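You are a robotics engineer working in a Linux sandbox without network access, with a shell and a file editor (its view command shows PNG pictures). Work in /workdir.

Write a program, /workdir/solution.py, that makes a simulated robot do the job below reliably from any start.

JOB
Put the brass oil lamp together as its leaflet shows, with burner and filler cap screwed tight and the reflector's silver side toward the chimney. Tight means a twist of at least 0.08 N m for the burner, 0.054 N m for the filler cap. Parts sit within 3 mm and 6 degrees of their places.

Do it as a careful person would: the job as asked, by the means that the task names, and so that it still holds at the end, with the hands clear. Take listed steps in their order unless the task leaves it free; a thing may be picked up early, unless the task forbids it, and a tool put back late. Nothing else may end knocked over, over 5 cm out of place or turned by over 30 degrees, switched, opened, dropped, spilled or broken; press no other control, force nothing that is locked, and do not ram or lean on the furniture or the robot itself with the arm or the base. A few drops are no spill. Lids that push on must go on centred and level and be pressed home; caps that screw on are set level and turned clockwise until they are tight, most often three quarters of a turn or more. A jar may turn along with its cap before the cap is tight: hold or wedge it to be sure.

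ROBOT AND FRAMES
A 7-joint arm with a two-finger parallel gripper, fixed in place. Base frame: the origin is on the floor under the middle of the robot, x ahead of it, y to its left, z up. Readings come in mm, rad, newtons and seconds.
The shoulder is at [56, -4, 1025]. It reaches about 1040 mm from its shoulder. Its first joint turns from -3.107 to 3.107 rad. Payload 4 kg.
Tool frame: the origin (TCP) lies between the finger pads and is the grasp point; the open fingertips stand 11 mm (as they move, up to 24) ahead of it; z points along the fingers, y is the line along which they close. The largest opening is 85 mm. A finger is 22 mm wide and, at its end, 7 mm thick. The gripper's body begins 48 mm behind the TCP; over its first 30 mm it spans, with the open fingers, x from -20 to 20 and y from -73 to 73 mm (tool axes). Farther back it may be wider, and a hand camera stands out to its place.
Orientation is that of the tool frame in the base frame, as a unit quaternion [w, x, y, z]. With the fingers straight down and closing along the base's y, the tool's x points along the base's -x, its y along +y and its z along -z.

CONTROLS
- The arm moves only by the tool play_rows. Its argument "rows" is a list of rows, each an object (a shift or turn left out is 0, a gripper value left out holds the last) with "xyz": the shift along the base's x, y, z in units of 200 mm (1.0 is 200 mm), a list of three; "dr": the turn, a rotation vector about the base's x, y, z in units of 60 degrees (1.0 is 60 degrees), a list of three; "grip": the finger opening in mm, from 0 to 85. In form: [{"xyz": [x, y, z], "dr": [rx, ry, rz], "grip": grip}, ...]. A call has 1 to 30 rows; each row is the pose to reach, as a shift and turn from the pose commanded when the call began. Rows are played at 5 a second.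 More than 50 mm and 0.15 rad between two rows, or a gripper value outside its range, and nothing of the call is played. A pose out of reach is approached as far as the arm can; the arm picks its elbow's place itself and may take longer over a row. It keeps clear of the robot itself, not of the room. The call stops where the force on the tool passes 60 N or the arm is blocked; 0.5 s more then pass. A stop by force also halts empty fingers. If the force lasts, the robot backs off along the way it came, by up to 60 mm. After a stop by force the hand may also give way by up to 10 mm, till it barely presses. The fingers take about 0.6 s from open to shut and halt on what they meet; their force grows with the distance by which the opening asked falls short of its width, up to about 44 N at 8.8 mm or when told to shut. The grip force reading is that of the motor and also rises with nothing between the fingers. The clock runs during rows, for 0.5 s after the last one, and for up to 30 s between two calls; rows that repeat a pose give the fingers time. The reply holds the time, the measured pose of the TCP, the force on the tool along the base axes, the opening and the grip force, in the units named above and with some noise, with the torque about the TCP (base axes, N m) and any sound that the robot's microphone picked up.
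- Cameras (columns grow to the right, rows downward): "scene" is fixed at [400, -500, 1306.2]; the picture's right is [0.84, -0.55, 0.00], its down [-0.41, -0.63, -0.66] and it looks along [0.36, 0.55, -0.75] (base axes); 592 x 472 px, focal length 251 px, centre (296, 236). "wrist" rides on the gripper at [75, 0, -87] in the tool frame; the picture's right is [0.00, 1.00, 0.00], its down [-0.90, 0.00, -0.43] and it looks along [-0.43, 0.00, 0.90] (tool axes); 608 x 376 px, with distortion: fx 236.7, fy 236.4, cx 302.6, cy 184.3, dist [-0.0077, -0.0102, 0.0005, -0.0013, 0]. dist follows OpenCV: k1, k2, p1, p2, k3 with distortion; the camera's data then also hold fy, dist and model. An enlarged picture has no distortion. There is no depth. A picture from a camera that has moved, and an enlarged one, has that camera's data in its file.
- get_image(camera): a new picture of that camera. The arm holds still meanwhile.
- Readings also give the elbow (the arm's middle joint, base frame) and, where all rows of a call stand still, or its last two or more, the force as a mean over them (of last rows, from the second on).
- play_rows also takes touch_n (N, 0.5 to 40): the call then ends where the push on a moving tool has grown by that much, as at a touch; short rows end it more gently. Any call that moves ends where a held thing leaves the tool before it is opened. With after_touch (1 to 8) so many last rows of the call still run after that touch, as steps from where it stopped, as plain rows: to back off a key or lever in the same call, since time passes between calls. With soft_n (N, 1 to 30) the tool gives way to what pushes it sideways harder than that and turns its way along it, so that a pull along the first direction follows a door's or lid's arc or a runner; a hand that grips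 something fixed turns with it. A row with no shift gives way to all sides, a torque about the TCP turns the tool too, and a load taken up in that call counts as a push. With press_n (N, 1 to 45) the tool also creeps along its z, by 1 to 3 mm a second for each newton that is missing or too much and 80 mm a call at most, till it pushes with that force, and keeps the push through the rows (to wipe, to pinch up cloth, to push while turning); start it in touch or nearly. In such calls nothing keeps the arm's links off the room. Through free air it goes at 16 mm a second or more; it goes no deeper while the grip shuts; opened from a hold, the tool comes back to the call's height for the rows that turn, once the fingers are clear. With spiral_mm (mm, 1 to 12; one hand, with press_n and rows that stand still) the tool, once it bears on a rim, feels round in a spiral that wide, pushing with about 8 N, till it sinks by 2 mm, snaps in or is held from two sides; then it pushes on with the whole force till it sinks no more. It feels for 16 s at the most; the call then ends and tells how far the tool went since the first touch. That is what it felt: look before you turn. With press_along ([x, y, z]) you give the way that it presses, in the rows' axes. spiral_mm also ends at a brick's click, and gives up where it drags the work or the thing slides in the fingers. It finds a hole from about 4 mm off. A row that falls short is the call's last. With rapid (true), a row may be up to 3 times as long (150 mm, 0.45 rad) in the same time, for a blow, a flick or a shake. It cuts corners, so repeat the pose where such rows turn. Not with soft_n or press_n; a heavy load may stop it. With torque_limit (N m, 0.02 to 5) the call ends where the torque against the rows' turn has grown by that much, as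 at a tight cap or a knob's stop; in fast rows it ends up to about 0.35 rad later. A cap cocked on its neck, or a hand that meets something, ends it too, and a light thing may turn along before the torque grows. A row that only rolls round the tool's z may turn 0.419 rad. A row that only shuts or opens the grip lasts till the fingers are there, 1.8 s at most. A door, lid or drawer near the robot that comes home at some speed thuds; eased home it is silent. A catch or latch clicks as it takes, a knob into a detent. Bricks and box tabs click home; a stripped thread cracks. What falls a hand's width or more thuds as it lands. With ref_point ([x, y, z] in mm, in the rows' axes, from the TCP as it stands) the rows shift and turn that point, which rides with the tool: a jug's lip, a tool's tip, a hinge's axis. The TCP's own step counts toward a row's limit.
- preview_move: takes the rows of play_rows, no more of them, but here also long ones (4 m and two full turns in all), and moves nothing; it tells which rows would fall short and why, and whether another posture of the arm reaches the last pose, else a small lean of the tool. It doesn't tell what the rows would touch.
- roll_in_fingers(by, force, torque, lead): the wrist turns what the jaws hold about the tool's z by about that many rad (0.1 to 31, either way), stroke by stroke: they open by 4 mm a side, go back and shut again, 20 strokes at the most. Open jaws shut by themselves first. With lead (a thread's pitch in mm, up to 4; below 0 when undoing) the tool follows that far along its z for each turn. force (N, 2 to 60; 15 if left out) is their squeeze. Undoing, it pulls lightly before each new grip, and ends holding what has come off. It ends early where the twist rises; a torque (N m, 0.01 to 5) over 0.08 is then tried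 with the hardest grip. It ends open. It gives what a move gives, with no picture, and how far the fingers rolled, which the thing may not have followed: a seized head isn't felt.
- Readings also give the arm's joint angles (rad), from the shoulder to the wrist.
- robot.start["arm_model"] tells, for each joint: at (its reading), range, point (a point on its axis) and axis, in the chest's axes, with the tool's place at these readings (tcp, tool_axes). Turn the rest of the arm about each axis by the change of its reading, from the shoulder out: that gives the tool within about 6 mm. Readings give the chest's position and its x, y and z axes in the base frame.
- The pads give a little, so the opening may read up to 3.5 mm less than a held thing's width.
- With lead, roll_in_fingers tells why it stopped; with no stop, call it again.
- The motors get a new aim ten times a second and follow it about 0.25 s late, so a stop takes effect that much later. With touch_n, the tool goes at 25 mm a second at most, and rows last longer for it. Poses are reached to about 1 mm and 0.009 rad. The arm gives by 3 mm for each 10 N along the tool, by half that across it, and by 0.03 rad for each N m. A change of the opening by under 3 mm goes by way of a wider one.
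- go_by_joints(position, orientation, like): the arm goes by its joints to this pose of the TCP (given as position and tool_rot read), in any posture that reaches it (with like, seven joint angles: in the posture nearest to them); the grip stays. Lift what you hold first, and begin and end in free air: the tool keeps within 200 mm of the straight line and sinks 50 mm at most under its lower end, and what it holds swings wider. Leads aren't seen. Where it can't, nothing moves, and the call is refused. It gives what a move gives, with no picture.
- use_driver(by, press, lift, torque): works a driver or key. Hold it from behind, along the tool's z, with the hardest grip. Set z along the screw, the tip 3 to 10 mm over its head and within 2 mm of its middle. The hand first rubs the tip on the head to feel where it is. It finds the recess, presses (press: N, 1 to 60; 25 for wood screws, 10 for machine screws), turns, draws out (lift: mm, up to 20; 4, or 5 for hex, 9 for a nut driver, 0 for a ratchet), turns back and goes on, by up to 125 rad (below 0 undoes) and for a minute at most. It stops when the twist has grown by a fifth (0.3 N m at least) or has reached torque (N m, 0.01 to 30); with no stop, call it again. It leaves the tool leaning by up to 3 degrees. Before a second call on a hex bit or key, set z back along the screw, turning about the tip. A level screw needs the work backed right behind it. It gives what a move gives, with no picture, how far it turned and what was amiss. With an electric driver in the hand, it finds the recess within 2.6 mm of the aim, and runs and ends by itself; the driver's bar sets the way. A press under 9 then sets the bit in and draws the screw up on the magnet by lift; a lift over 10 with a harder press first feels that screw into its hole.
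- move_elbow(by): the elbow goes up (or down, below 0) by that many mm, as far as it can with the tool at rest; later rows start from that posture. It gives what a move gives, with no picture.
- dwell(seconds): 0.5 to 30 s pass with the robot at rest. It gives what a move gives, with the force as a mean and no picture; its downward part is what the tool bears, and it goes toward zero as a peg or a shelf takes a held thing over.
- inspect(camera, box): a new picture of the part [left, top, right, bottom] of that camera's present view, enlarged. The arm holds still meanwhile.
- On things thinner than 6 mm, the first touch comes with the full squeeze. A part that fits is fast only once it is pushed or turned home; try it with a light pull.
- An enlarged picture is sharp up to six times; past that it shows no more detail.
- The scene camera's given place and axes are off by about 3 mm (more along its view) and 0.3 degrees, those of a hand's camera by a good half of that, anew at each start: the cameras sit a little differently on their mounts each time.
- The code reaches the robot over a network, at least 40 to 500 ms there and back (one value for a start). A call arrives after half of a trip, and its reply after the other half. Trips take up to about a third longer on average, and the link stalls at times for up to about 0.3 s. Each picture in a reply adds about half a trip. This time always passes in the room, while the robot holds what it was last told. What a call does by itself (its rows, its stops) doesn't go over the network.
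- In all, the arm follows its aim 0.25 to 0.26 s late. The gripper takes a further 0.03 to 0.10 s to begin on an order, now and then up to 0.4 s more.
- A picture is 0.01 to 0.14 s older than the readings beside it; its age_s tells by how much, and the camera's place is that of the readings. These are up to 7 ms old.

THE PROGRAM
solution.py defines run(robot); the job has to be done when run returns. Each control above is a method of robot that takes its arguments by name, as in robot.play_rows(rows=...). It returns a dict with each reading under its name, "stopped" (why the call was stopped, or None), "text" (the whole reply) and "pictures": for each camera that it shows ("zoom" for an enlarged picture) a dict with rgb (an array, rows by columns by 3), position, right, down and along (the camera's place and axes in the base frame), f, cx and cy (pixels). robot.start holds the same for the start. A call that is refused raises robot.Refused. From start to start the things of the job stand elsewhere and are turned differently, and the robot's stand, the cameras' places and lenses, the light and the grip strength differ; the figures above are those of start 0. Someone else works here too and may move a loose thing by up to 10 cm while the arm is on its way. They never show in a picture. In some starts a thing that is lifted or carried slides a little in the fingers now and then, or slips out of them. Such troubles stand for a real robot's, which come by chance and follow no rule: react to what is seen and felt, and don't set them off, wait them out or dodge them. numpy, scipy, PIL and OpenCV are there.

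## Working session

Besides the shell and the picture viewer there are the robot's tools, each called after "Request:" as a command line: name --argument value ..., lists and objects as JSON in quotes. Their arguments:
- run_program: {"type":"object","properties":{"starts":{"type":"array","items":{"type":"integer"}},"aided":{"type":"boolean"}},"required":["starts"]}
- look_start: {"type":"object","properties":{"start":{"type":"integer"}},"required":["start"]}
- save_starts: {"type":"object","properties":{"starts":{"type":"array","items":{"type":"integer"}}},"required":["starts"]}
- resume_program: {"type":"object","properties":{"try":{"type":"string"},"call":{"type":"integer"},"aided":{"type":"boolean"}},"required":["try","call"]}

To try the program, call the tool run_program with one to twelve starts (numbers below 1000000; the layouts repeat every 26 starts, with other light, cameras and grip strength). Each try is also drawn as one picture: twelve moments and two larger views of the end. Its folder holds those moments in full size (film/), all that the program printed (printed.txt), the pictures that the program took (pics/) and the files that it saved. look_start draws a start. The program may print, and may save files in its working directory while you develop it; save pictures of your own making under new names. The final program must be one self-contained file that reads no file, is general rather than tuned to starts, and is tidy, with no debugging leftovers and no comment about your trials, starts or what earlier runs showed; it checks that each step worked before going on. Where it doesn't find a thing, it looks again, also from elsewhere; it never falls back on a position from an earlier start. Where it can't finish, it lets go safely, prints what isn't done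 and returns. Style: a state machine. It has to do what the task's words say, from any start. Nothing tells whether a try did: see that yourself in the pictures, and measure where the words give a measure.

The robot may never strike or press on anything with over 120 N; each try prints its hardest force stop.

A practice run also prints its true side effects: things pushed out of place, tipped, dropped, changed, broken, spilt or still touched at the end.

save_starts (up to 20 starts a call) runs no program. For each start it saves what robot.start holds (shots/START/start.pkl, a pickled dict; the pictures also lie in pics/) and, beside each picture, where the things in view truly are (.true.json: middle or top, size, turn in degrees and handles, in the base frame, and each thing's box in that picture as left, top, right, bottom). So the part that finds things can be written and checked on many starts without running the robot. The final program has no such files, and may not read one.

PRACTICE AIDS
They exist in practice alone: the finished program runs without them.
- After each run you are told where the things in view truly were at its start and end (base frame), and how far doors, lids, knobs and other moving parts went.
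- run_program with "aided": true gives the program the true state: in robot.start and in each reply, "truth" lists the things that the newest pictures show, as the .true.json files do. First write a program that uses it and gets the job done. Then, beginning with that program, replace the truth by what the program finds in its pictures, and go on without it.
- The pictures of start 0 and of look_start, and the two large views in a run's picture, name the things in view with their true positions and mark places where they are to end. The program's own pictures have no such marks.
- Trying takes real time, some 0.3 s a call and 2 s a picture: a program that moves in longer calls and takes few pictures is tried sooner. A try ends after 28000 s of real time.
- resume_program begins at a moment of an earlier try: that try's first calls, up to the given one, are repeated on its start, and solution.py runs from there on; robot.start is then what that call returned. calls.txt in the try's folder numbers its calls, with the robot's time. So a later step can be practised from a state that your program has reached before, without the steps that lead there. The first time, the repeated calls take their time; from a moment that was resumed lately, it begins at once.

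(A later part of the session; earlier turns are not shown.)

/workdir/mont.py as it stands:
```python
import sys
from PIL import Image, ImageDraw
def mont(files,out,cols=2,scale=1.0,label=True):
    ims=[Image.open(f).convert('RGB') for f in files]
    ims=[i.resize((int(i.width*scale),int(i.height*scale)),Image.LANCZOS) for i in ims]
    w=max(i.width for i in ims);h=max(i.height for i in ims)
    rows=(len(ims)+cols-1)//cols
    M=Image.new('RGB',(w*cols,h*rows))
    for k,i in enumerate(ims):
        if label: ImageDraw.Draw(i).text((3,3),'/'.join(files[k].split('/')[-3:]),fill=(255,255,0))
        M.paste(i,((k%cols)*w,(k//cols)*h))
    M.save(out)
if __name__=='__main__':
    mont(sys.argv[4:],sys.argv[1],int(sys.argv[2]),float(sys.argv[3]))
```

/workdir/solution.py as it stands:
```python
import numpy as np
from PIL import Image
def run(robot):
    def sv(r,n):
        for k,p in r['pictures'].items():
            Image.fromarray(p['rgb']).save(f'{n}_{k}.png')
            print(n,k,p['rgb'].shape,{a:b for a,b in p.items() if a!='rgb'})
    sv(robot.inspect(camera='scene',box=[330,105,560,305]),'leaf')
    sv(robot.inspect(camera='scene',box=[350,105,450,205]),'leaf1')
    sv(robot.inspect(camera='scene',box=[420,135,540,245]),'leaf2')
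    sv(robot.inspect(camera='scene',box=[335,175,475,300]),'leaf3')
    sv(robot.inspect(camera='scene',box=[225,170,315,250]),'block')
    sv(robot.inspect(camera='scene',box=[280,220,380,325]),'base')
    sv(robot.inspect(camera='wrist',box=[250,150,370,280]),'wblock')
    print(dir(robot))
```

View /workdir/m.png

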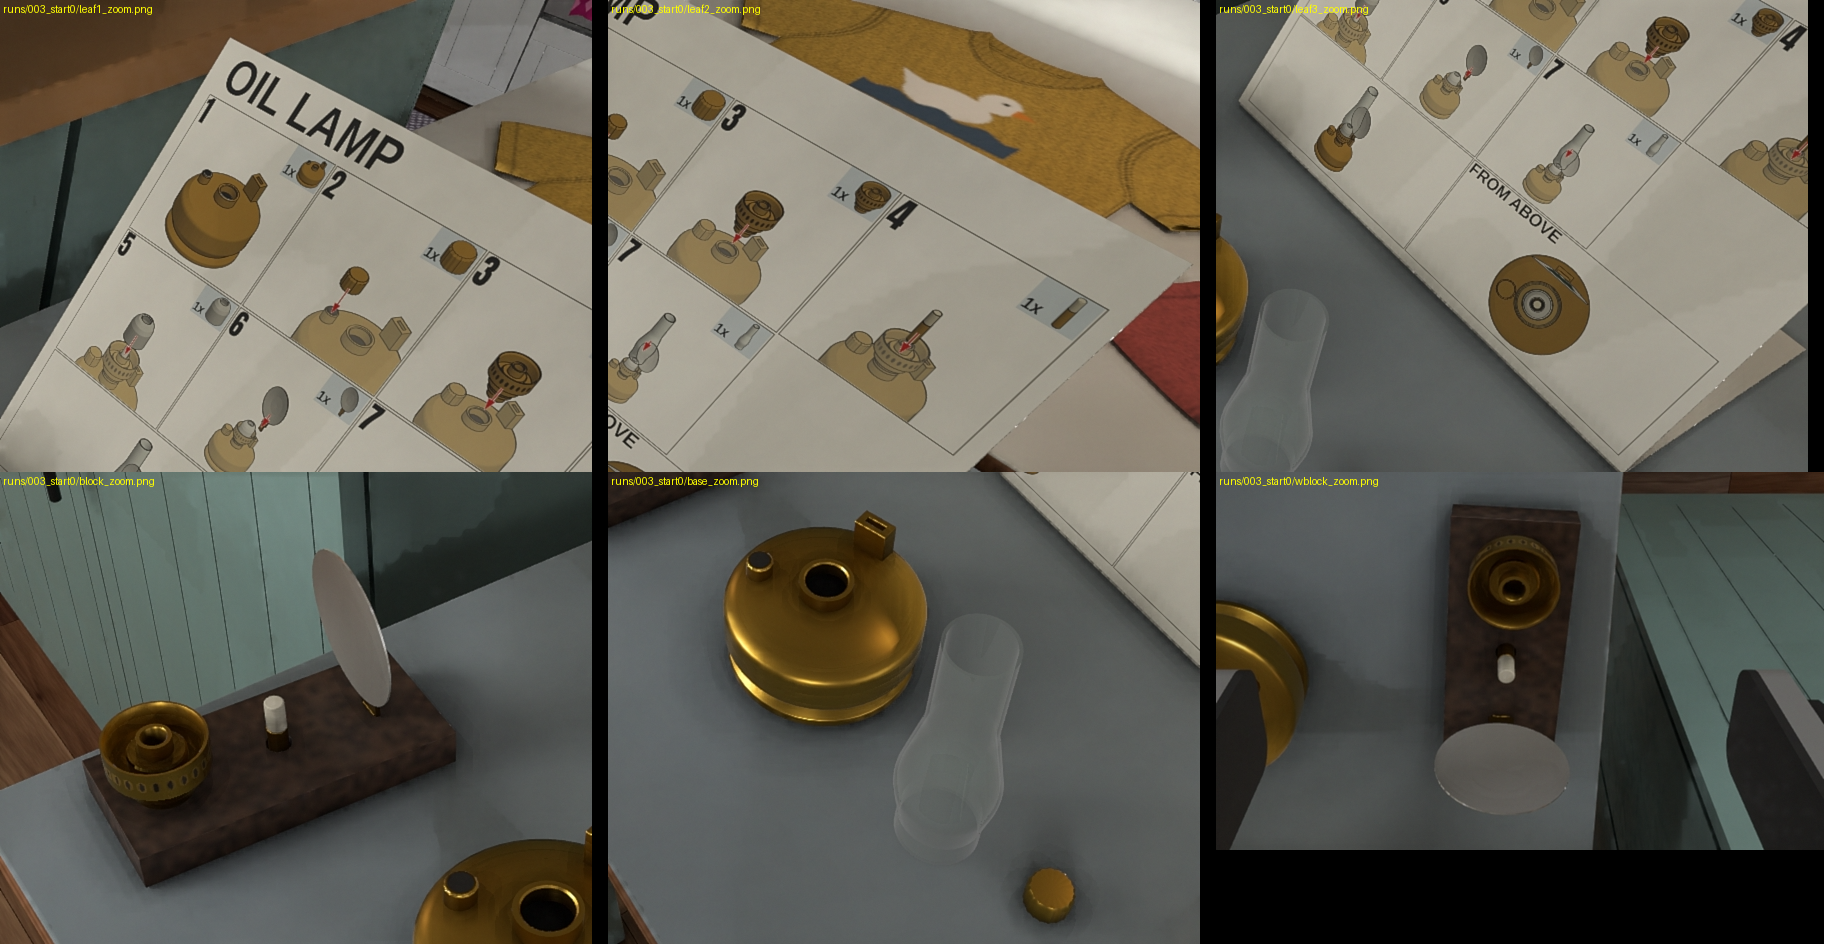

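```bash
cd /workdir; python3 mont.py m.png 3 1 shots/{1,2,3,4,5,6,7,8,9}/pics/000_scene.png;  python3 mont.py m2.png 3 1 shots/{1,2,3,4,5,6,7,8,9}/pics/000_wrist.png; python3 - <<'E'
import json,pickle
for s in range(26):
    t=json.load(open(f'/workdir/shots/{s}/pics/000_scene.true.json'))['things']+json.load(open(f'/workdir/shots/{s}/pics/000_wrist.true.json'))['things']
    seen=set()
    out=[]
    for th in t:
        if th['name'] in seen: continue
        seen.add(th['name'])
        if th['name'] in('burner',): out.append((th['name'],th['centre'],th['size'],th['tilt'],th['foot_top_z']))
    print(s,out,[ (th['name'],th['tilt']) for th in t if th.get('tilt',0)>2 and th['name']!='burner'])
print(json.load(open('/workdir/shots/5/pics/000_scene.true.json')))
print(json.load(open('/workdir/shots/1/pics/000_scene.true.json')))
E
```

```text
0 [('burner', [565.0, 30.0, 775.0], [55.0, 55.0, 45.0], 0, [753.0, 798.0])] []
1 [('burner', [484.0, -18.0, 762.0], [55.0, 55.0, 45.0], 0, [740.0, 785.0])] []
2 [('burner', [542.0, -65.0, 762.0], [55.0, 55.0, 45.0], 0, [740.0, 785.0])] []
3 [('burner', [731.0, 67.0, 762.0], [55.0, 55.0, 45.0], 0, [740.0, 785.0])] []
4 [('burner', [493.0, -175.0, 762.0], [55.0, 55.0, 45.0], 0, [740.0, 785.0])] []
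5 [('burner', [441.0, -136.0, 762.0], [55.0, 55.0, 45.0], 0, [740.0, 785.0])] []
6 [('burner', [779.0, -71.0, 762.0], [55.0, 55.0, 45.0], 0, [740.0, 785.0])] []
7 [('burner', [537.0, 51.0, 760.0], [55.0, 55.0, 45.0], 61, [720.0, 801.0])] []
8 [('burner', [525.0, -185.0, 762.0], [55.0, 55.0, 45.0], 0, [740.0, 785.0])] []
9 [('burner', [565.0, 55.0, 762.0], [55.0, 55.0, 45.0], 0, [740.0, 785.0])] []
10 [('burner', [782.0, 159.0, 762.0], [55.0, 55.0, 45.0], 0, [740.0, 785.0])] []
11 [('burner', [501.0, -28.0, 762.0], [55.0, 55.0, 45.0], 0, [740.0, 785.0])] []
12 [('burner', [699.0, 41.0, 762.0], [55.0, 55.0, 45.0], 0, [740.0, 785.0])] []
13 [('burner', [560.0, 165.0, 760.0], [55.0, 55.0, 45.0], 61, [716.0, 805.0])] []
14 [('burner', [573.0, 175.0, 762.0], [55.0, 55.0, 45.0], 0, [740.0, 785.0])] []
15 [('burner', [654.0, 152.0, 762.0], [55.0, 55.0, 45.0], 0, [740.0, 785.0])] []
16 [('burner', [418.0, -65.0, 762.0], [55.0, 55.0, 45.0], 0, [740.0, 785.0])] []
17 [('burner', [477.0, 11.0, 762.0], [55.0, 55.0, 45.0], 0, [740.0, 785.0])] []
18 [('burner', [744.0, 58.0, 762.0], [55.0, 55.0, 45.0], 0, [740.0, 785.0])] []
19 [('burner', [686.0, -79.0, 762.0], [55.0, 55.0, 45.0], 0, [740.0, 785.0])] []
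20 [('burner', [499.0, 116.0, 762.0], [55.0, 55.0, 45.0], 0, [740.0, 785.0])] []
21 [('burner', [484.0, -153.0, 762.0], [55.0, 55.0, 45.0], 0, [740.0, 785.0])] []
22 [('burner', [461.0, -99.0, 762.0], [55.0, 55.0, 45.0], 0, [740.0, 785.0])] []
23 [('burner', [469.0, -144.0, 762.0], [55.0, 55.0, 45.0], 0, [740.0, 785.0])] []
24 [('burner', [482.0, -228.0, 762.0], [55.0, 55.0, 45.0], 0, [740.0, 785.0])] []
25 [('burner', [743.0, 34.0, 762.0], [55.0, 55.0, 45.0], 0, [740.0, 785.0])] []
{'time_s': 0.0, 'things': [{'name': 'lamp base', 'centre': [535.0, 57.0, 777.0], 'size': [120.0, 120.0, 74.0], 'yaw': 126.0, 'tilt': 0, 'foot_top_z': [740.0, 814.0], 'box': [322, 245, 363, 282]}, {'name': 'round wick', 'centre': [521.0, 211.0, 767.0], 'size': [11.0, 11.0, 47.0], 'yaw': -83.0, 'tilt': 0, 'foot_top_z': [744.0, 791.0]}, {'name': 'flame dome', 'centre': [534.0, -190.0, 757.0], 'size': [37.0, 37.0, 34.0], 'yaw': -2.0, 'tilt': 0, 'foot_top_z': [740.0, 774.0], 'box': [376, 323, 395, 343]}, {'name': 'round reflector', 'centre': [571.0, 217.0, 803.0], 'size': [84.0, 9.0, 117.0], 'yaw': -83.0, 'tilt': 2, 'foot_top_z': [745.0, 862.0], 'box': [326, 206, 339, 233]}, {'name': 'glass chimney', 'centre': [648.0, -125.0, 822.0], 'size': [58.0, 58.0, 165.0], 'yaw': 131.0, 'tilt': 0, 'foot_top_z': [740.0, 905.0], 'box': [400, 252, 435, 312]}, {'name': 'filler cap', 'centre': [528.0, -65.0, 747.0], 'size': [25.0, 24.0, 15.0], 'yaw': -64.0, 'tilt': 0, 'foot_top_z': [740.0, 755.0], 'box': [353, 291, 363, 302]}, {'name': 'burner', 'centre': [441.0, -136.0, 762.0], 'size': [55.0, 55.0, 45.0], 'yaw': 93.0, 'tilt': 0, 'foot_top_z': [740.0, 785.0], 'box': [329, 307, 352, 332]}, {'name': 'lamp parts block', 'centre': [516.0, 210.0, 751.0], 'size': [80.0, 180.0, 22.0], 'yaw': -83.0, 'tilt': 0, 'foot_top_z':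 [740.0, 762.0], 'box': [290, 226, 347, 255]}, {'name': 'oil lamp leaflet', 'centre': [845.0, -11.0, 873.0], 'size': [420.0, 193.0, 265.0], 'yaw': -101.0, 'tilt': 0, 'foot_top_z': [740.0, 1005.0], 'box': [387, 157, 564, 321]}]}
{'time_s': 0.0, 'things': [{'name': 'lamp base', 'centre': [636.0, -9.0, 777.0], 'size': [120.0, 120.0, 74.0], 'yaw': -87.0, 'tilt': 0, 'foot_top_z': [740.0, 814.0], 'box': [246, 333, 279, 366]}, {'name': 'round wick', 'centre': [643.0, 147.0, 767.0], 'size': [11.0, 11.0, 47.0], 'yaw': -96.0, 'tilt': 0, 'foot_top_z': [744.0, 791.0], 'box': [234, 374, 238, 384]}, {'name': 'flame dome', 'centre': [484.0, -236.0, 757.0], 'size': [37.0, 37.0, 34.0], 'yaw': 66.0, 'tilt': 0, 'foot_top_z': [740.0, 774.0], 'box': [316, 320, 325, 331]}, {'name': 'round reflector', 'centre': [693.0, 142.0, 803.0], 'size': [84.0, 9.0, 117.0], 'yaw': -96.0, 'tilt': 2, 'foot_top_z': [745.0, 862.0], 'box': [215, 349, 234, 377]}, {'name': 'glass chimney', 'centre': [692.0, -127.0, 822.0], 'size': [58.0, 58.0, 165.0], 'yaw': -95.0, 'tilt': 0, 'foot_top_z': [740.0, 905.0], 'box': [259, 295, 272, 334]}, {'name': 'filler cap', 'centre': [594.0, -225.0, 747.0], 'size': [25.0, 24.0, 15.0], 'yaw': 46.0, 'tilt': 0, 'foot_top_z': [740.0, 755.0], 'box': [293, 319, 299, 325]}, {'name': 'burner', 'centre': [484.0, -18.0, 762.0], 'size': [55.0, 55.0, 45.0], 'yaw': 108.0, 'tilt': 0, 'foot_top_z': [740.0, 785.0], 'box': [294, 350, 309, 368]}, {'name': 'brown mailer left inner wall', 'centre': [580.0, -394.0, 741.0], 'handles': [[580.0, -378.0, 741.0]], 'moves': 'turns', 'axis': [1.0, 0.0, 0.0], 'pivot': [580.0, -417.0, 741.0], 'now': -0.0, 'shut_open': [90.0, 0.0], 'box': [303, 300, 322, 309]}, {'name': 'brown mailer left front ear', 'centre': [511.0, -455.0, 741.0], 'handles': [[515.0, -441.0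, 741.0]], 'moves': 'turns', 'axis': [1.0, 0.0, 0.0], 'pivot': [509.0, -475.0, 741.0], 'now': -0.0, 'shut_open': [90.0, 0.0], 'box': [324, 298, 334, 304]}, {'name': 'brown mailer left wall top', 'centre': [580.0, -420.0, 741.0], 'moves': 'turns', 'axis': [1.0, 0.0, 0.0], 'pivot': [580.0, -424.0, 741.0], 'now': -0.0, 'shut_open': [90.0, 0.0]}, {'name': 'brown mailer left outer wall', 'centre': [580.0, -448.0, 741.0], 'moves': 'turns', 'axis': [1.0, 0.0, 0.0], 'pivot': [580.0, -472.0, 741.0], 'now': -0.0, 'shut_open': [90.0, 0.0], 'box': [306, 295, 326, 303]}, {'name': 'painted rose tin', 'centre': [690.0, -295.0, 751.0], 'size': [80.0, 50.0, 23.0], 'yaw': 0.0, 'tilt': 0, 'foot_top_z': [740.0, 763.0], 'box': [274, 302, 293, 314]}, {'name': 'brown mailer left back ear', 'centre': [649.0, -456.0, 741.0], 'handles': [[645.0, -441.0, 741.0]], 'moves': 'turns', 'axis': [1.0, 0.0, 0.0], 'pivot': [651.0, -475.0, 741.0], 'now': 0.0, 'shut_open': [90.0, 0.0], 'box': [300, 292, 308, 298]}, {'name': 'brown mailer front wall', 'centre': [510.0, -550.0, 741.0], 'moves': 'turns', 'axis': [0.0, 1.0, 0.0], 'pivot': [533.0, -550.0, 741.0], 'now': 0.0, 'shut_open': [90.0, 0.0], 'box': [326, 285, 342, 300]}, {'name': 'brown mailer', 'centre': [580.0, -550.0, 741.0], 'size': [156.0, 93.0, 3.0], 'yaw': -90.0, 'tilt': 0, 'foot_top_z': [740.0, 743.0], 'box': [309, 281, 334, 298]}, {'name': 'brown mailer left lid wing', 'centre': [720.0, -466.0, 741.0], 'handles': [[730.0, -452.0, 741.0]], 'moves': 'turns', 'axis': [1.0, 0.0, 0.0], 'pivot': [718.0, -483.0, 741.0], 'now': 0.0, 'shut_open': [90.0, 0.0], 'box': [287, 288, 301, 294]}]}
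```

View /workdir/m.png

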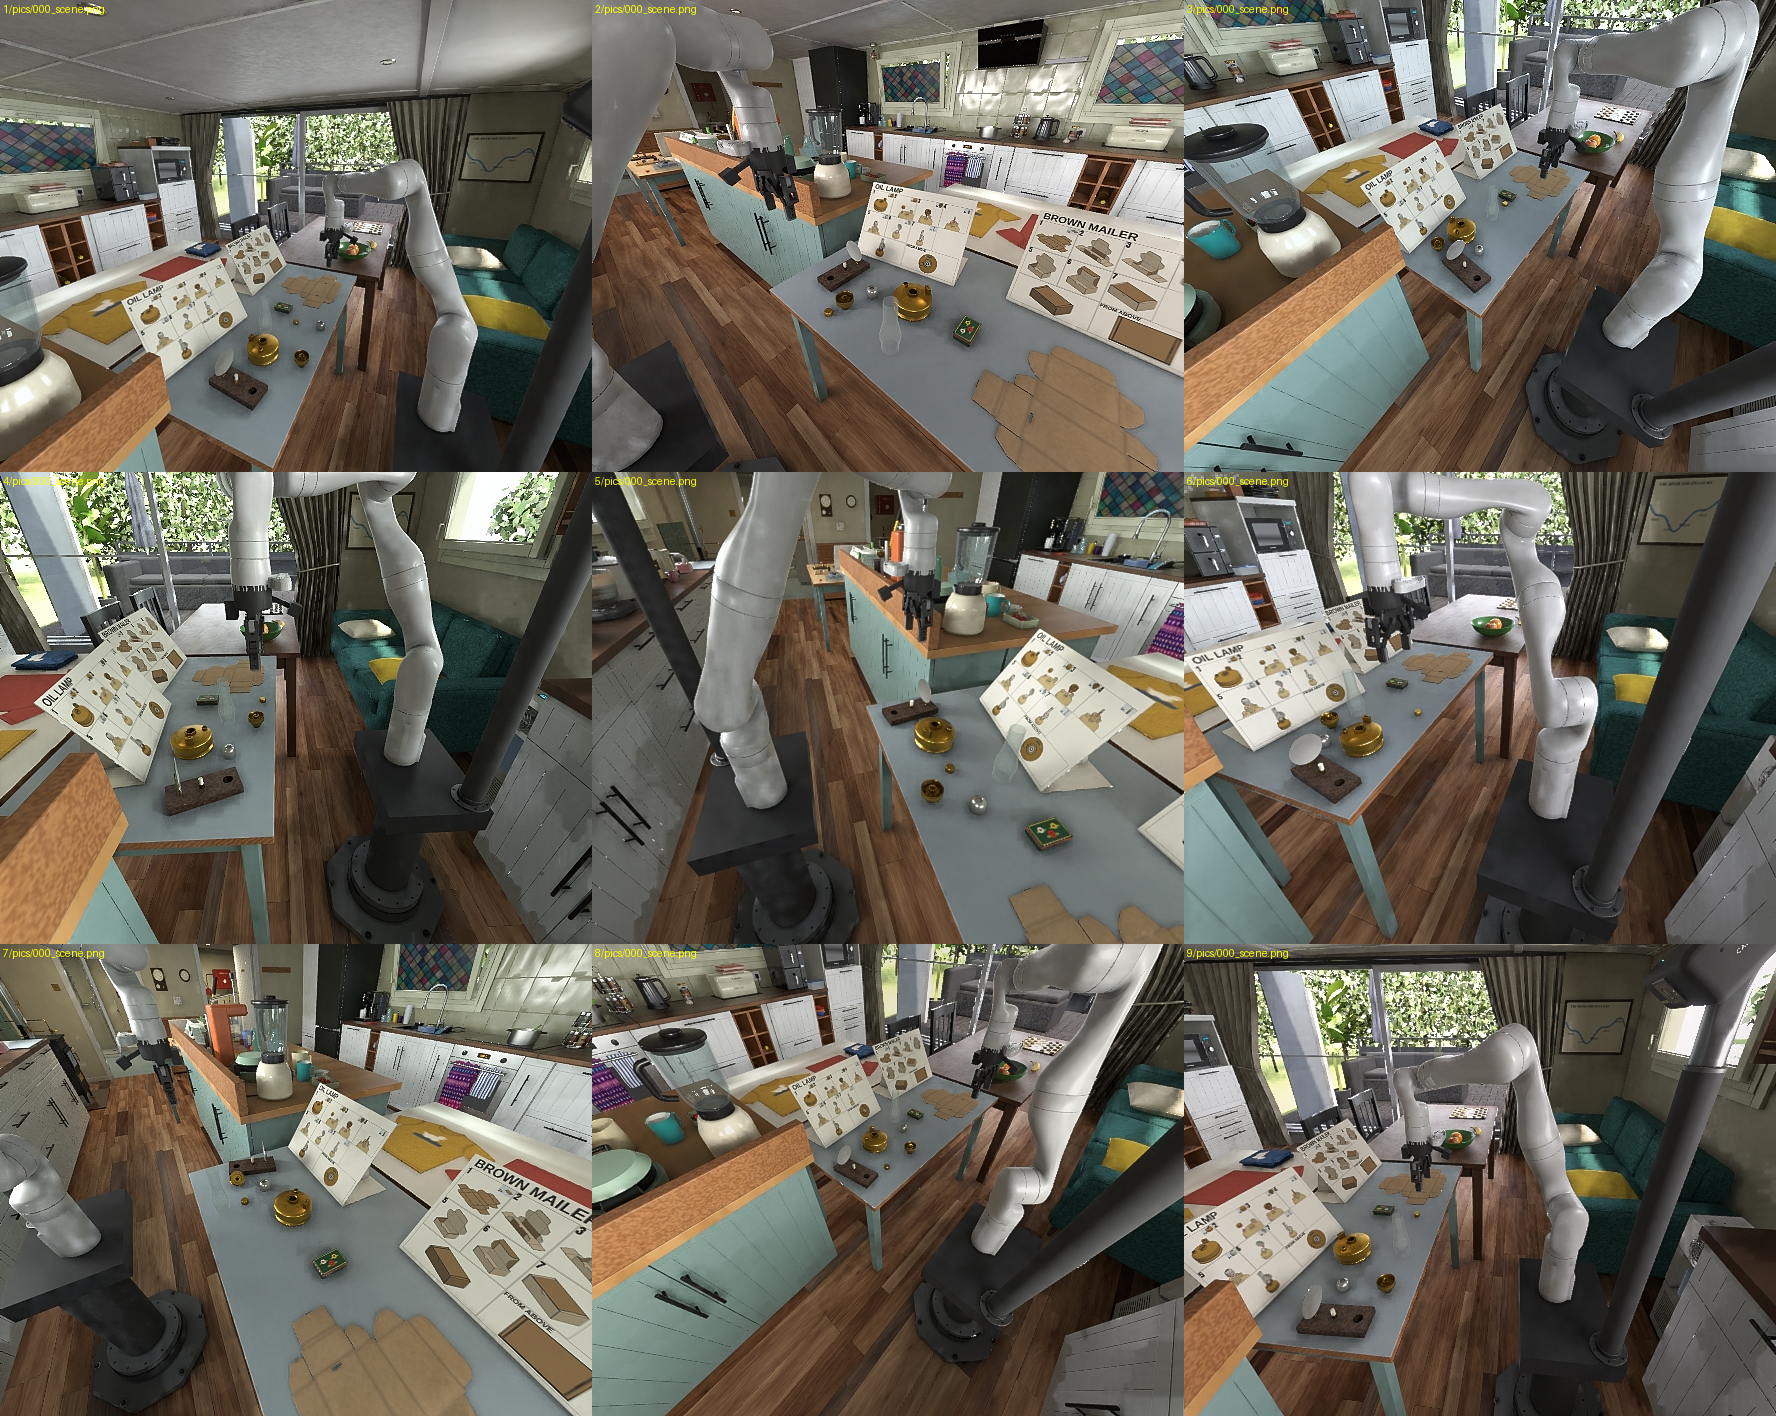

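View /workdir/m2.png

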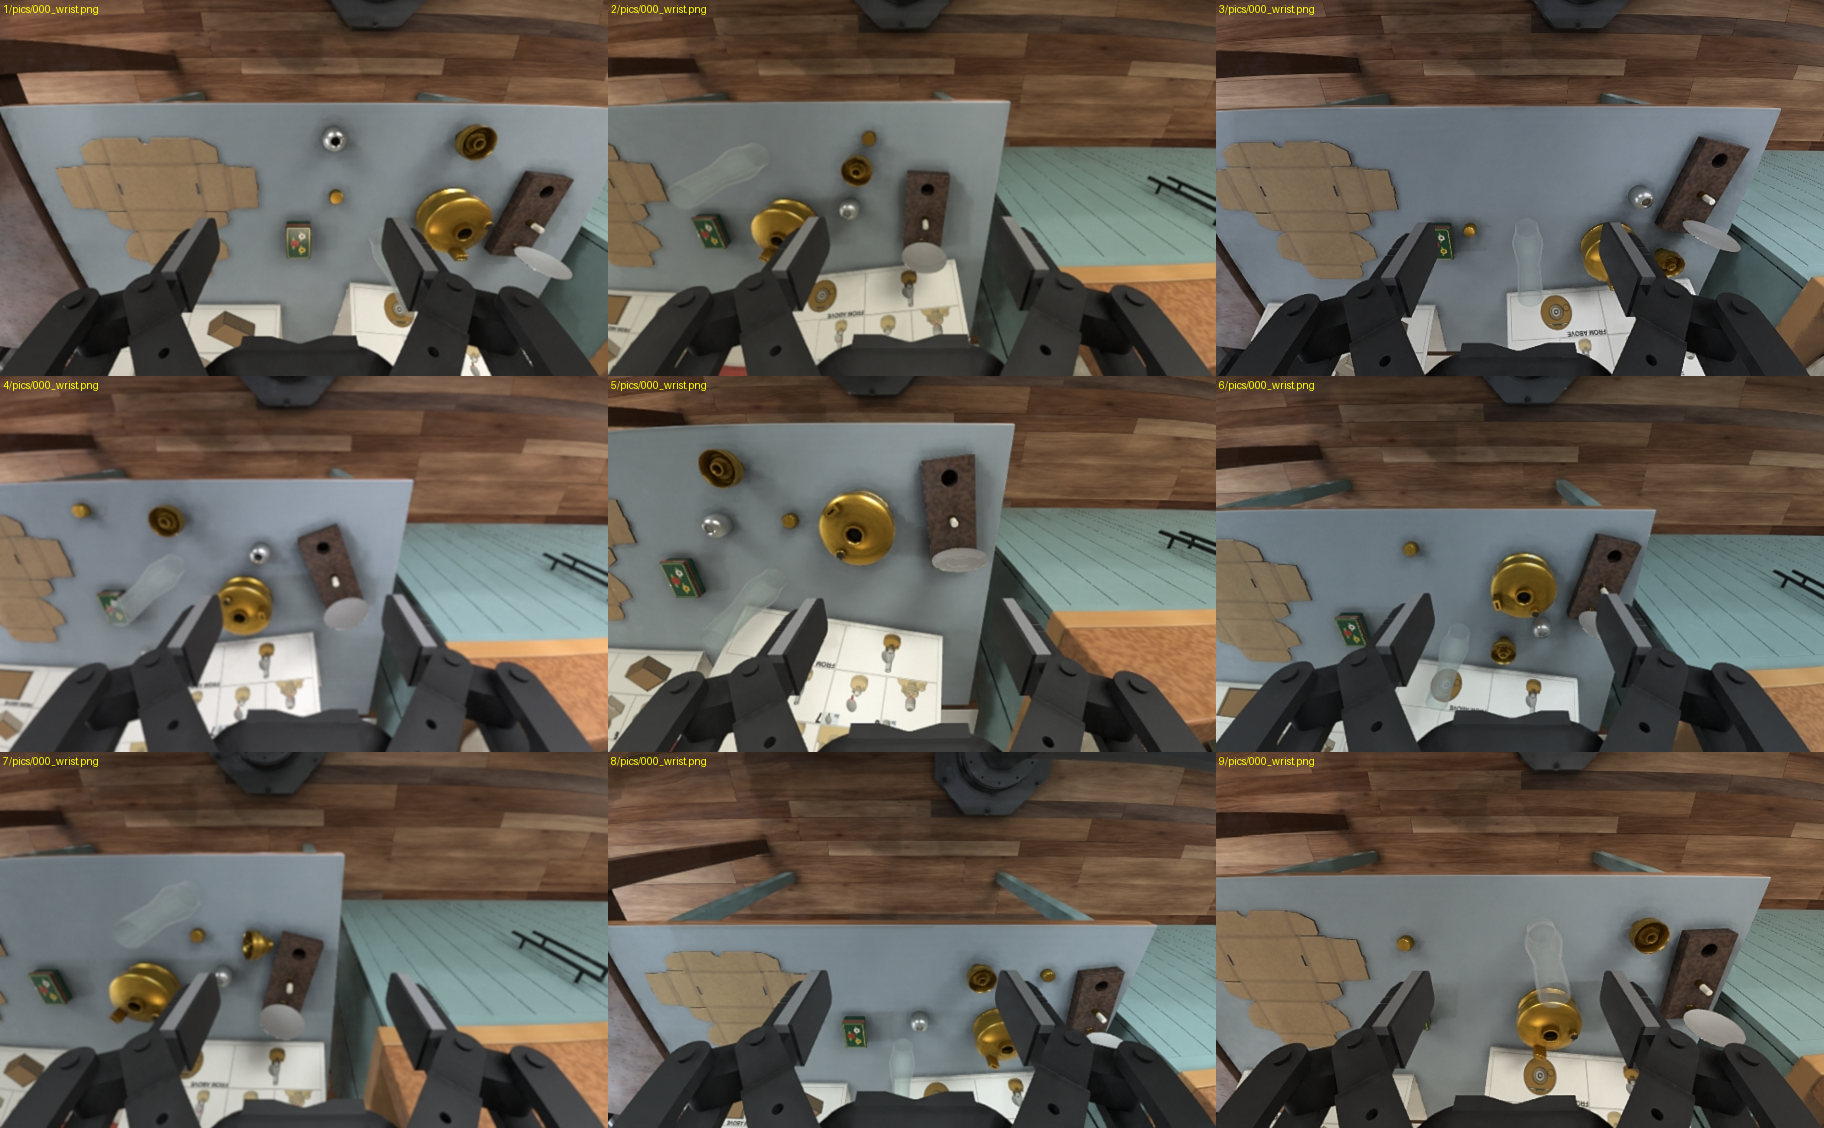

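```bash
cd /workdir; python3 - <<'E'
import json,pickle
for s in range(26):
    d=pickle.load(open(f'/workdir/shots/{s}/start.pkl','rb'))
    print(s,d['position'],d['joint angles'],d['elbow'])
E
mkdir -p dev; cat > dev/lib0.py <<'E'
import numpy as np, json, pickle
import cv2
from PIL import Image
from scipy.spatial.transform import Rotation as Rot
DOWN=np.diag([-1.,1,-1])
CAM_P=np.array([75.,0,-87]); 
def rz(a): return Rot.from_rotvec([0,0,a]).as_matrix()
def rv(v): return Rot.from_rotvec(v).as_matrix()
def qmat(q): return Rot.from_quat([q[1],q[2],q[3],q[0]]).as_matrix()
def matq(R):
    q=Rot.from_matrix(R).as_quat(); return [float(q[3]),float(q[0]),float(q[1]),float(q[2])]
class Arm:
    def __init__(s,robot):
        s.r=robot; s.take(robot.start); s.grip=85; s.n=0
        s.cp,s.cR=s.p.copy(),s.R.copy()
    def take(s,r):
        s.last=r
        if 'position' in r:
            s.p=np.array(r['position'],float); s.R=qmat(r['tool_rot'])
        return r
    def sync(s): s.cp,s.cR=s.p.copy(),s.R.copy()
    def move(s,p=None,R=None,grip=None,step=40,astep=0.14,hold=0,**kw):
        p=s.cp.copy() if p is None else np.array(p,float); R=s.cR if R is None else R
        if grip is not None: s.grip=grip
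        d=p-s.cp; w=Rot.from_matrix(R@s.cR.T).as_rotvec()
        n=int(max(1,np.ceil(np.linalg.norm(d)/step),np.ceil(np.linalg.norm(w)/astep)))
        k=0
        while k<n:
            m=min(30-hold,n-k)
            rows=[dict(xyz=(d*i/n/200).tolist(),dr=(w*i/n/(np.pi/3)).tolist(),grip=s.grip) for i in range(1,m+1)]
            if k+m==n: rows+=[rows[-1]]*hold
            r=s.take(s.r.play_rows(rows=rows,**kw))
            k+=m
            if r['stopped']:
                s.sync(); print('STOP',r['stopped']); return r
            s.cp=s.cp+d*m/n; s.cR=rv(w*m/n)@s.cR
        return r
    def cam_pose(s,target,dist,az,el):
        """camera at azimuth az (direction it looks toward), el below the horizontal"""
        pitch=np.radians(el)-np.arctan2(0.9023,0.431)
        R=rz(np.radians(az))@rv([0,pitch,0])@DOWN
        al=R@np.array([-0.431,0,0.9023])
        c=np.array(target,float)-al*dist
        return c-R@CAM_P,R
    def save(s,r,name):
        for k,p in r['pictures'].items():
            Image.fromarray(p['rgb']).save(f'{name}.png')
            d={a:(b.tolist() if hasattr(b,'tolist') else b) for a,b in p.items() if a!='rgb'}
            d['tcp']=s.p.tolist(); d['R']=s.R.tolist(); d['truth']=r.get('truth')
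            json.dump(d,open(f'{name}.json','w'))
    def zoom(s,P,size,name,cam='wrist'):
        if cam=='wrist':
            c=s.p+s.R@CAM_P; v=s.R.T@(np.array(P,float)-c)
            z=v@[-0.431,0,0.9023]; u=302.6+236.7*v[1]/z; w=184.3+236.7*(v@[-0.9023,0,-0.431])/z
            h=max(188/6,236.7*size/z/2); wd=h*608/376; W,H=608,376
        else:
            q=s.r.start['pictures']['scene'] if 'scene' in s.r.start['pictures'] else s.r.get_image(camera='scene')['pictures']['scene']
            v=np.array(P,float)-q['position']; z=v@q['along']; u=q['cx']+q['f']*(v@q['right'])/z; w=q['cy']+q['f']*(v@q['down'])/z
            h=max(236/6,q['f']*size/z/2); wd=h*592/472; W,H=592,472
        u=np.clip(u,wd,W-wd); w=np.clip(w,h,H-h)
        r=s.r.inspect(camera=cam,box=[float(u-wd),float(w-h),float(u+wd),float(w+h)])
        s.save(r,name); return r
    def shot(s,name,cam='wrist'):
        r=s.r.get_image(camera=cam); s.save(r,name); return r
def truth(r):
    return {t['name']:t for t in r['truth']} if isinstance(r['truth'],list) else r['truth']
E
cat > dev/e1.py <<'E'
def run(robot):
    a=Arm(robot)
    print(robot.start['truth'])
    T=truth(robot.start)
    # leaflet
    p,R=a.cam_pose([900,-190,873],330,0,30)
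    print(p)
    r=a.move(p,R); print(r['text']); print(r.keys(), r['pictures'].keys())
    a.shot('leaf')
    for i,(y,z) in enumerate([(-80,930),(-280,930),(-80,850),(-280,850),(-80,780),(-280,780)]):
        a.zoom([900+(z-873)*0.7,y,z],130,f'leaf{i}')
    B=np.array(T['lamp base']['centre'])
    a.move([560,-100,1050],DOWN)
    p,R=a.cam_pose(B+[0,0,25],200,0,90); r=a.move(p,R); print(r['text']); a.zoom(B+[0,0,25],125,'base_top')
    p,R=a.cam_pose([625,27,780],250,0,90); a.move(p,R); a.zoom([625,27,780],210,'block_top');a.zoom([565,30,790],65,'burner_top');a.zoom([680,23,830],90,'refl_top')
    p,R=a.cam_pose([680,23,800],250,180,60); r=a.move(p,rz(-1.57)@DOWN);  r=a.move(p,R); print(r['text']); a.zoom([680,23,800],140,'refl_back')
E
cat dev/lib0.py dev/e1.py > solution.py
```

```text
0 [459.4, 20.6, 1062.4] [-0.798, 0.742, -1.656, 1.527, 0.744, 1.66, 2.334] [247.6, -208.6, 1339.8]
1 [460.4, -288.5, 1042.7] [-0.337, 0.468, 0.478, 1.297, -0.211, 1.426, -2.339] [243.0, -69.1, 1400.0]
2 [459.0, 29.2, 1072.7] [-0.777, 0.705, -1.628, 1.499, 0.709, 1.662, 2.349] [244.6, -195.1, 1349.1]
3 [457.2, -237.1, 1046.6] [-0.227, 0.389, 0.475, 1.401, -0.178, 1.393, -2.44] [216.0, -41.3, 1411.3]
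4 [456.2, 55.7, 1078.1] [-0.611, 0.393, -1.096, 1.487, 0.349, 1.473, 2.655] [181.0, -98.7, 1418.2]
5 [490.4, 142.0, 1059.1] [-0.176, 0.452, -0.787, 1.37, 0.318, 1.447, 2.543] [236.8, -40.7, 1403.4]
6 [458.4, -40.6, 1057.2] [2.121, -0.787, 1.384, 1.595, 0.778, 1.686, 2.442] [222.5, -247.1, 1328.5]
7 [409.3, 130.7, 1059.5] [-0.389, 0.279, -0.963, 1.616, 0.232, 1.368, 2.538] [159.3, -50.3, 1431.0]
8 [333.8, -316.4, 1056.8] [-0.859, 0.265, 0.003, 1.511, -0.002, 1.365, -2.281] [128.3, -85.9, 1431.1]
9 [483.7, -145.4, 1016.5] [0.171, 0.412, 0.745, 1.531, -0.284, 1.311, -2.536] [231.2, 22.5, 1409.8]
10 [459.8, 16.7, 1048.0] [-0.803, 0.791, -1.688, 1.564, 0.787, 1.658, 2.295] [257.8, -222.0, 1326.4]
11 [449.4, 96.9, 1093.3] [-0.539, 0.429, -1.199, 1.438, 0.398, 1.541, 2.503] [201.0, -97.9, 1409.2]
12 [397.2, 231.6, 1109.1] [0.419, 0.239, -0.239, 1.388, 0.056, 1.52, 2.487] [154.2, 38.1, 1432.8]
13 [439.8, 134.5, 1043.9] [-0.335, 0.375, -0.951, 1.569, 0.311, 1.358, 2.492] [199.6, -57.5, 1417.3]
14 [410.4, -122.4, 1103.1] [0.133, 0.141, 0.56, 1.539, -0.075, 1.482, -2.712] [123.3, 1.5, 1440.9]
15 [340.4, -376.3, 1041.1] [-0.717, 0.396, 0.326, 1.389, -0.126, 1.375, -2.096] [180.4, -112.4, 1412.8]
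16 [471.7, -141.1, 1013.8] [0.182, 0.38, 0.735, 1.58, -0.262, 1.283, -2.548] [219.8, 25.2, 1417.0]
17 [482.0, 250.8, 1005.3] [0.302, 0.496, -0.375, 1.374, 0.182, 1.306, 2.457] [251.5, 52.1, 1396.3]
18 [554.1, -16.0, 1015.9] [-0.648, 0.789, -1.29, 1.321, 0.75, 1.555, 2.59] [292.8, -184.6, 1325.2]
19 [391.9, 240.7, 1108.8] [0.503, 0.237, -0.161, 1.388, 0.038, 1.52, 2.48] [145.9, 42.6, 1435.9]
20 [479.7, 7.2, 1046.7] [0.909, 0.663, 1.602, 1.564, -0.665, 1.595, -2.459] [233.1, 200.4, 1353.1]
21 [449.4, 97.2, 1109.0] [-0.527, 0.415, -1.185, 1.393, 0.384, 1.583, 2.52] [199.9, -90.9, 1408.5]
22 [431.7, 158.3, 1086.9] [-0.339, 0.401, -1.101, 1.45, 0.356, 1.506, 2.388] [207.8, -60.5, 1415.5]
23 [446.8, 108.7, 1108.8] [-0.499, 0.419, -1.19, 1.391, 0.387, 1.585, 2.487] [202.5, -85.0, 1410.9]
24 [441.4, 128.4, 1010.1] [-0.234, 0.353, -0.761, 1.653, 0.255, 1.237, 2.562] [195.3, -41.0, 1420.5]
25 [437.3, 268.3, 1065.1] [0.454, 0.384, -0.246, 1.332, 0.093, 1.438, 2.445] [202.5, 63.8, 1417.2]
```

Request:
run_program --starts '[0]' --aided true

```text
start 0: the program ran to its end; ended at 20 s after 18 calls; force stops 0; side effects: none; picture: runs/004_start0/film.png
truly, at the start (base frame, mm): lamp base middle [659.0, -172.0, 777.0], turned -73.0 degrees; round wick middle [630.0, 26.0, 767.0], turned -94.0 degrees; flame dome middle [583.0, -472.0, 757.0], turned 56.0 degrees; round reflector middle [680.0, 23.0, 803.0], turned -94.0 degrees; glass chimney middle [641.0, -304.0, 822.0], turned -102.0 degrees; filler cap middle [661.0, -370.0, 747.0], turned -9.0 degrees; burner middle [565.0, 30.0, 775.0], turned -94.0 degrees; lamp parts block middle [625.0, 27.0, 751.0], turned -94.0 degrees
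truly, at the end (base frame, mm): lamp base middle [659.0, -172.0, 777.0], turned -73.0 degrees; round wick middle [630.0, 26.0, 767.0], turned -94.0 degrees; flame dome middle [583.0, -472.0, 757.0], turned 56.0 degrees; round reflector middle [680.0, 23.0, 803.0], turned -94.0 degrees; glass chimney middle [641.0, -304.0, 822.0], turned -102.0 degrees; filler cap middle [661.0, -370.0, 747.0], turned -9.0 degrees; burner middle [565.0, 30.0, 775.0], turned -94.0 degrees; lamp parts block middle [625.0, 27.0, 751.0], turned -94.0 degrees; blender middle [960.0, 310.0, 975.0], turned 90.0 degrees; blender jug middle [960.0, 335.0, 1153.0], turned 90.0 degrees; oil lamp leaflet middle [939.0, -235.0, 873.0], turned -93.0 degrees
 -94.0, 'tilt': 2, 'foot_top_z': [745.0, 862.0]}, {'name': 'glass chimney', 'centre': [641.0, -304.0, 822.0], 'size': [58.0, 58.0, 165.0], 'yaw': -102.0, 'tilt': 0, 'foot_top_z': [740.0, 905.0]}, {'name': 'filler cap', 'centre': [661.0, -370.0, 747.0], 'size': [25.0, 24.0, 15.0], 'yaw': -9.0, 'tilt': 0, 'foot_top_z': [740.0, 755.0]}, {'name': 'burner', 'centre': [565.0, 30.0, 775.0], 'size': [55.0, 55.0, 45.0], 'yaw': -94.0, 'tilt': 0, 'foot_top_z': [753.0, 798.0]}, {'name': 'lamp parts block', 'centre': [625.0, 27.0, 751.0], 'size': [80.0, 180.0, 22.0], 'yaw': -94.0, 'tilt': 0, 'foot_top_z': [740.0, 762.0]}]
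[ 725.29531398 -190.         1008.71109631]
clock: 2.5
position: [727.2, -191.3, 1008.7]
tool_rot: [0.294, -0.002, 0.956, 0.004]
contact_force: [0.6, -0.2, 0.8]
ft_torque: [0.02, -0.02, 0.01]
finger_gap: 85.2
grasp_force: 0.1
joint angles: [-0.956, 1.091, -1.557, 1.304, 1.323, 1.124, 2.737]
elbow: [264.1, -309.2, 1223.5]
joints allow a turn about the tool's z of: [6.283, -0.349]
chest position: [-0.1, 0.0, 1024.7]
chest axes: [[1.0, 0.0, 0.0], [0.0, 1.0, 0.0], [0.0, 0.0, 1.0]]
dict_keys(['stopped', 'text', 'clock', 'position', 'tool_rot', 'contact_force', 'ft_torque', 'finger_gap', 'grasp_force', 'joint angles', 'elbow', "joints allow a turn about the tool's z of", 'chest position', 'chest axes', 'truth', 'pictures']) dict_keys([])
clock: 9.4
position: [637.4, -142.0, 954.9]
tool_rot: [-0.131, -0.001, 0.991, 0.002]
contact_force: [0.6, 0.4, -0.7]
ft_torque: [-0.03, 0.01, 0.03]
finger_gap: 85.2
grasp_force: 0.1
joint angles: [-0.417, 1.208, -1.346, 0.492, 1.176, 2.051, 3.061]
elbow: [410.4, -167.9, 1181.6]
out of reach, approached as far as the arm can: row 4 (row 4: joint 6, 7 at its end (1 is at the shoulder); short by 15.0 mm and 0.035 rad)
joints allow a turn about the tool's z of: [6.283, 0.0]
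chest position: [-0.1, 0.0, 1024.7]
chest axes: [[1.0, 0.0, 0.0], [0.0, 1.0, 0.0], [0.0, 0.0, 1.0]]
clock: 19.5
position: [671.5, 52.2, 999.7]
tool_rot: [0.027, 0.945, 0.305, -0.11]
contact_force: [-0.5, -0.4, 0.7]
ft_torque: [0.02, 0.0, 0.0]
finger_gap: 85.2
grasp_force: 0.0
joint angles: [0.105, 1.105, -0.269, 0.201, 0.346, 2.053, 0.501]
elbow: [429.7, 35.4, 1215.6]
out of reach, approached as far as the arm can: row 8 (row 8: joint 6 at its end (1 is at the shoulder); short by 1.0 mm and 0.105 rad)
joints allow a turn about the tool's z of: [3.491, -2.618]
chest position: [-0.1, 0.0, 1024.7]
chest axes: [[1.0, 0.0, 0.0], [0.0, 1.0, 0.0], [0.0, 0.0, 1.0]]
```

```bash
cd /workdir; python3 mont.py m.png 3 1 runs/004_start0/leaf{0,1,2,3,4,5}.png runs/004_start0/{base_top,burner_top,refl_back}.png
```

```text
(no output)
```

View /workdir/m.png

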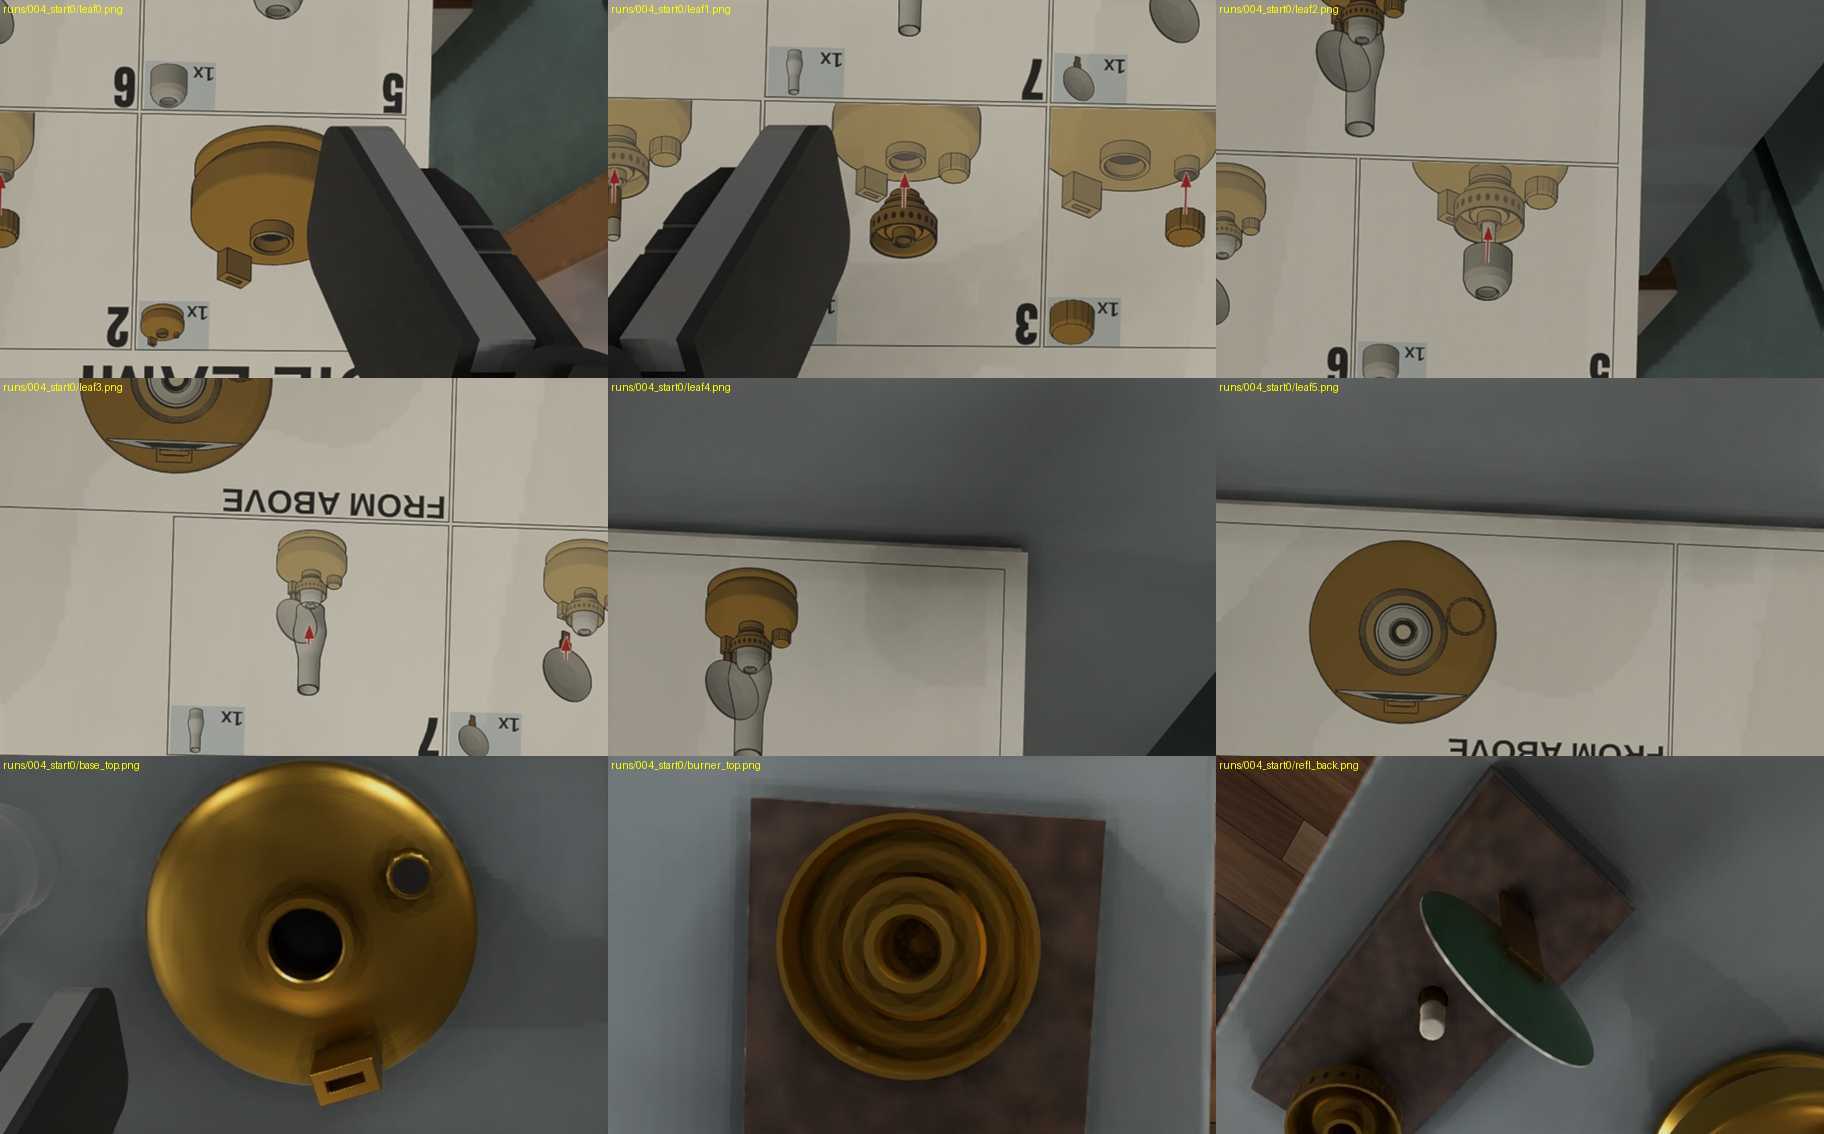

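```bash
cd /workdir; cat > dev/e2.py <<'E'
def run(robot):
    a=Arm(robot)
    T=truth(robot.start)
    C={k.split()[-1]:np.array(v['centre']) for k,v in T.items()}
    def go(p,R):
        try:
            r=a.take(robot.go_by_joints(position=list(map(float,p)),orientation=matq(R))); a.sync()
            print(r['position'],r['joint angles'],r['stopped'])
        except robot.Refused as e: print('refused',e)
    p,R=a.cam_pose([500,-136,765],300,85,6)
    go(p+[0,0,200],R); r=a.move(p,R); print(r['text'])
    a.shot('side')
    for k,sz in (('burner',60),('dome',50),('cap',30),('chimney',190),('base',100),('reflector',130),('wick',60)):
        a.zoom(C[k],sz,'s_'+k)
    a.move(p+[0,0,220])
    p,R=a.cam_pose(C['reflector'],230,-83,10)
    go(p+[0,0,170],R); r=a.move(p+[0,0,60],R); print(r['text'])
    for k,sz in (('reflector',130),('wick',60),('base',100)):
        a.zoom(C[k],sz,'t_'+k)
    a.move(p+[0,0,220])
E
cat dev/lib0.py dev/e2.py > solution.py
```

```text
(no output)
```

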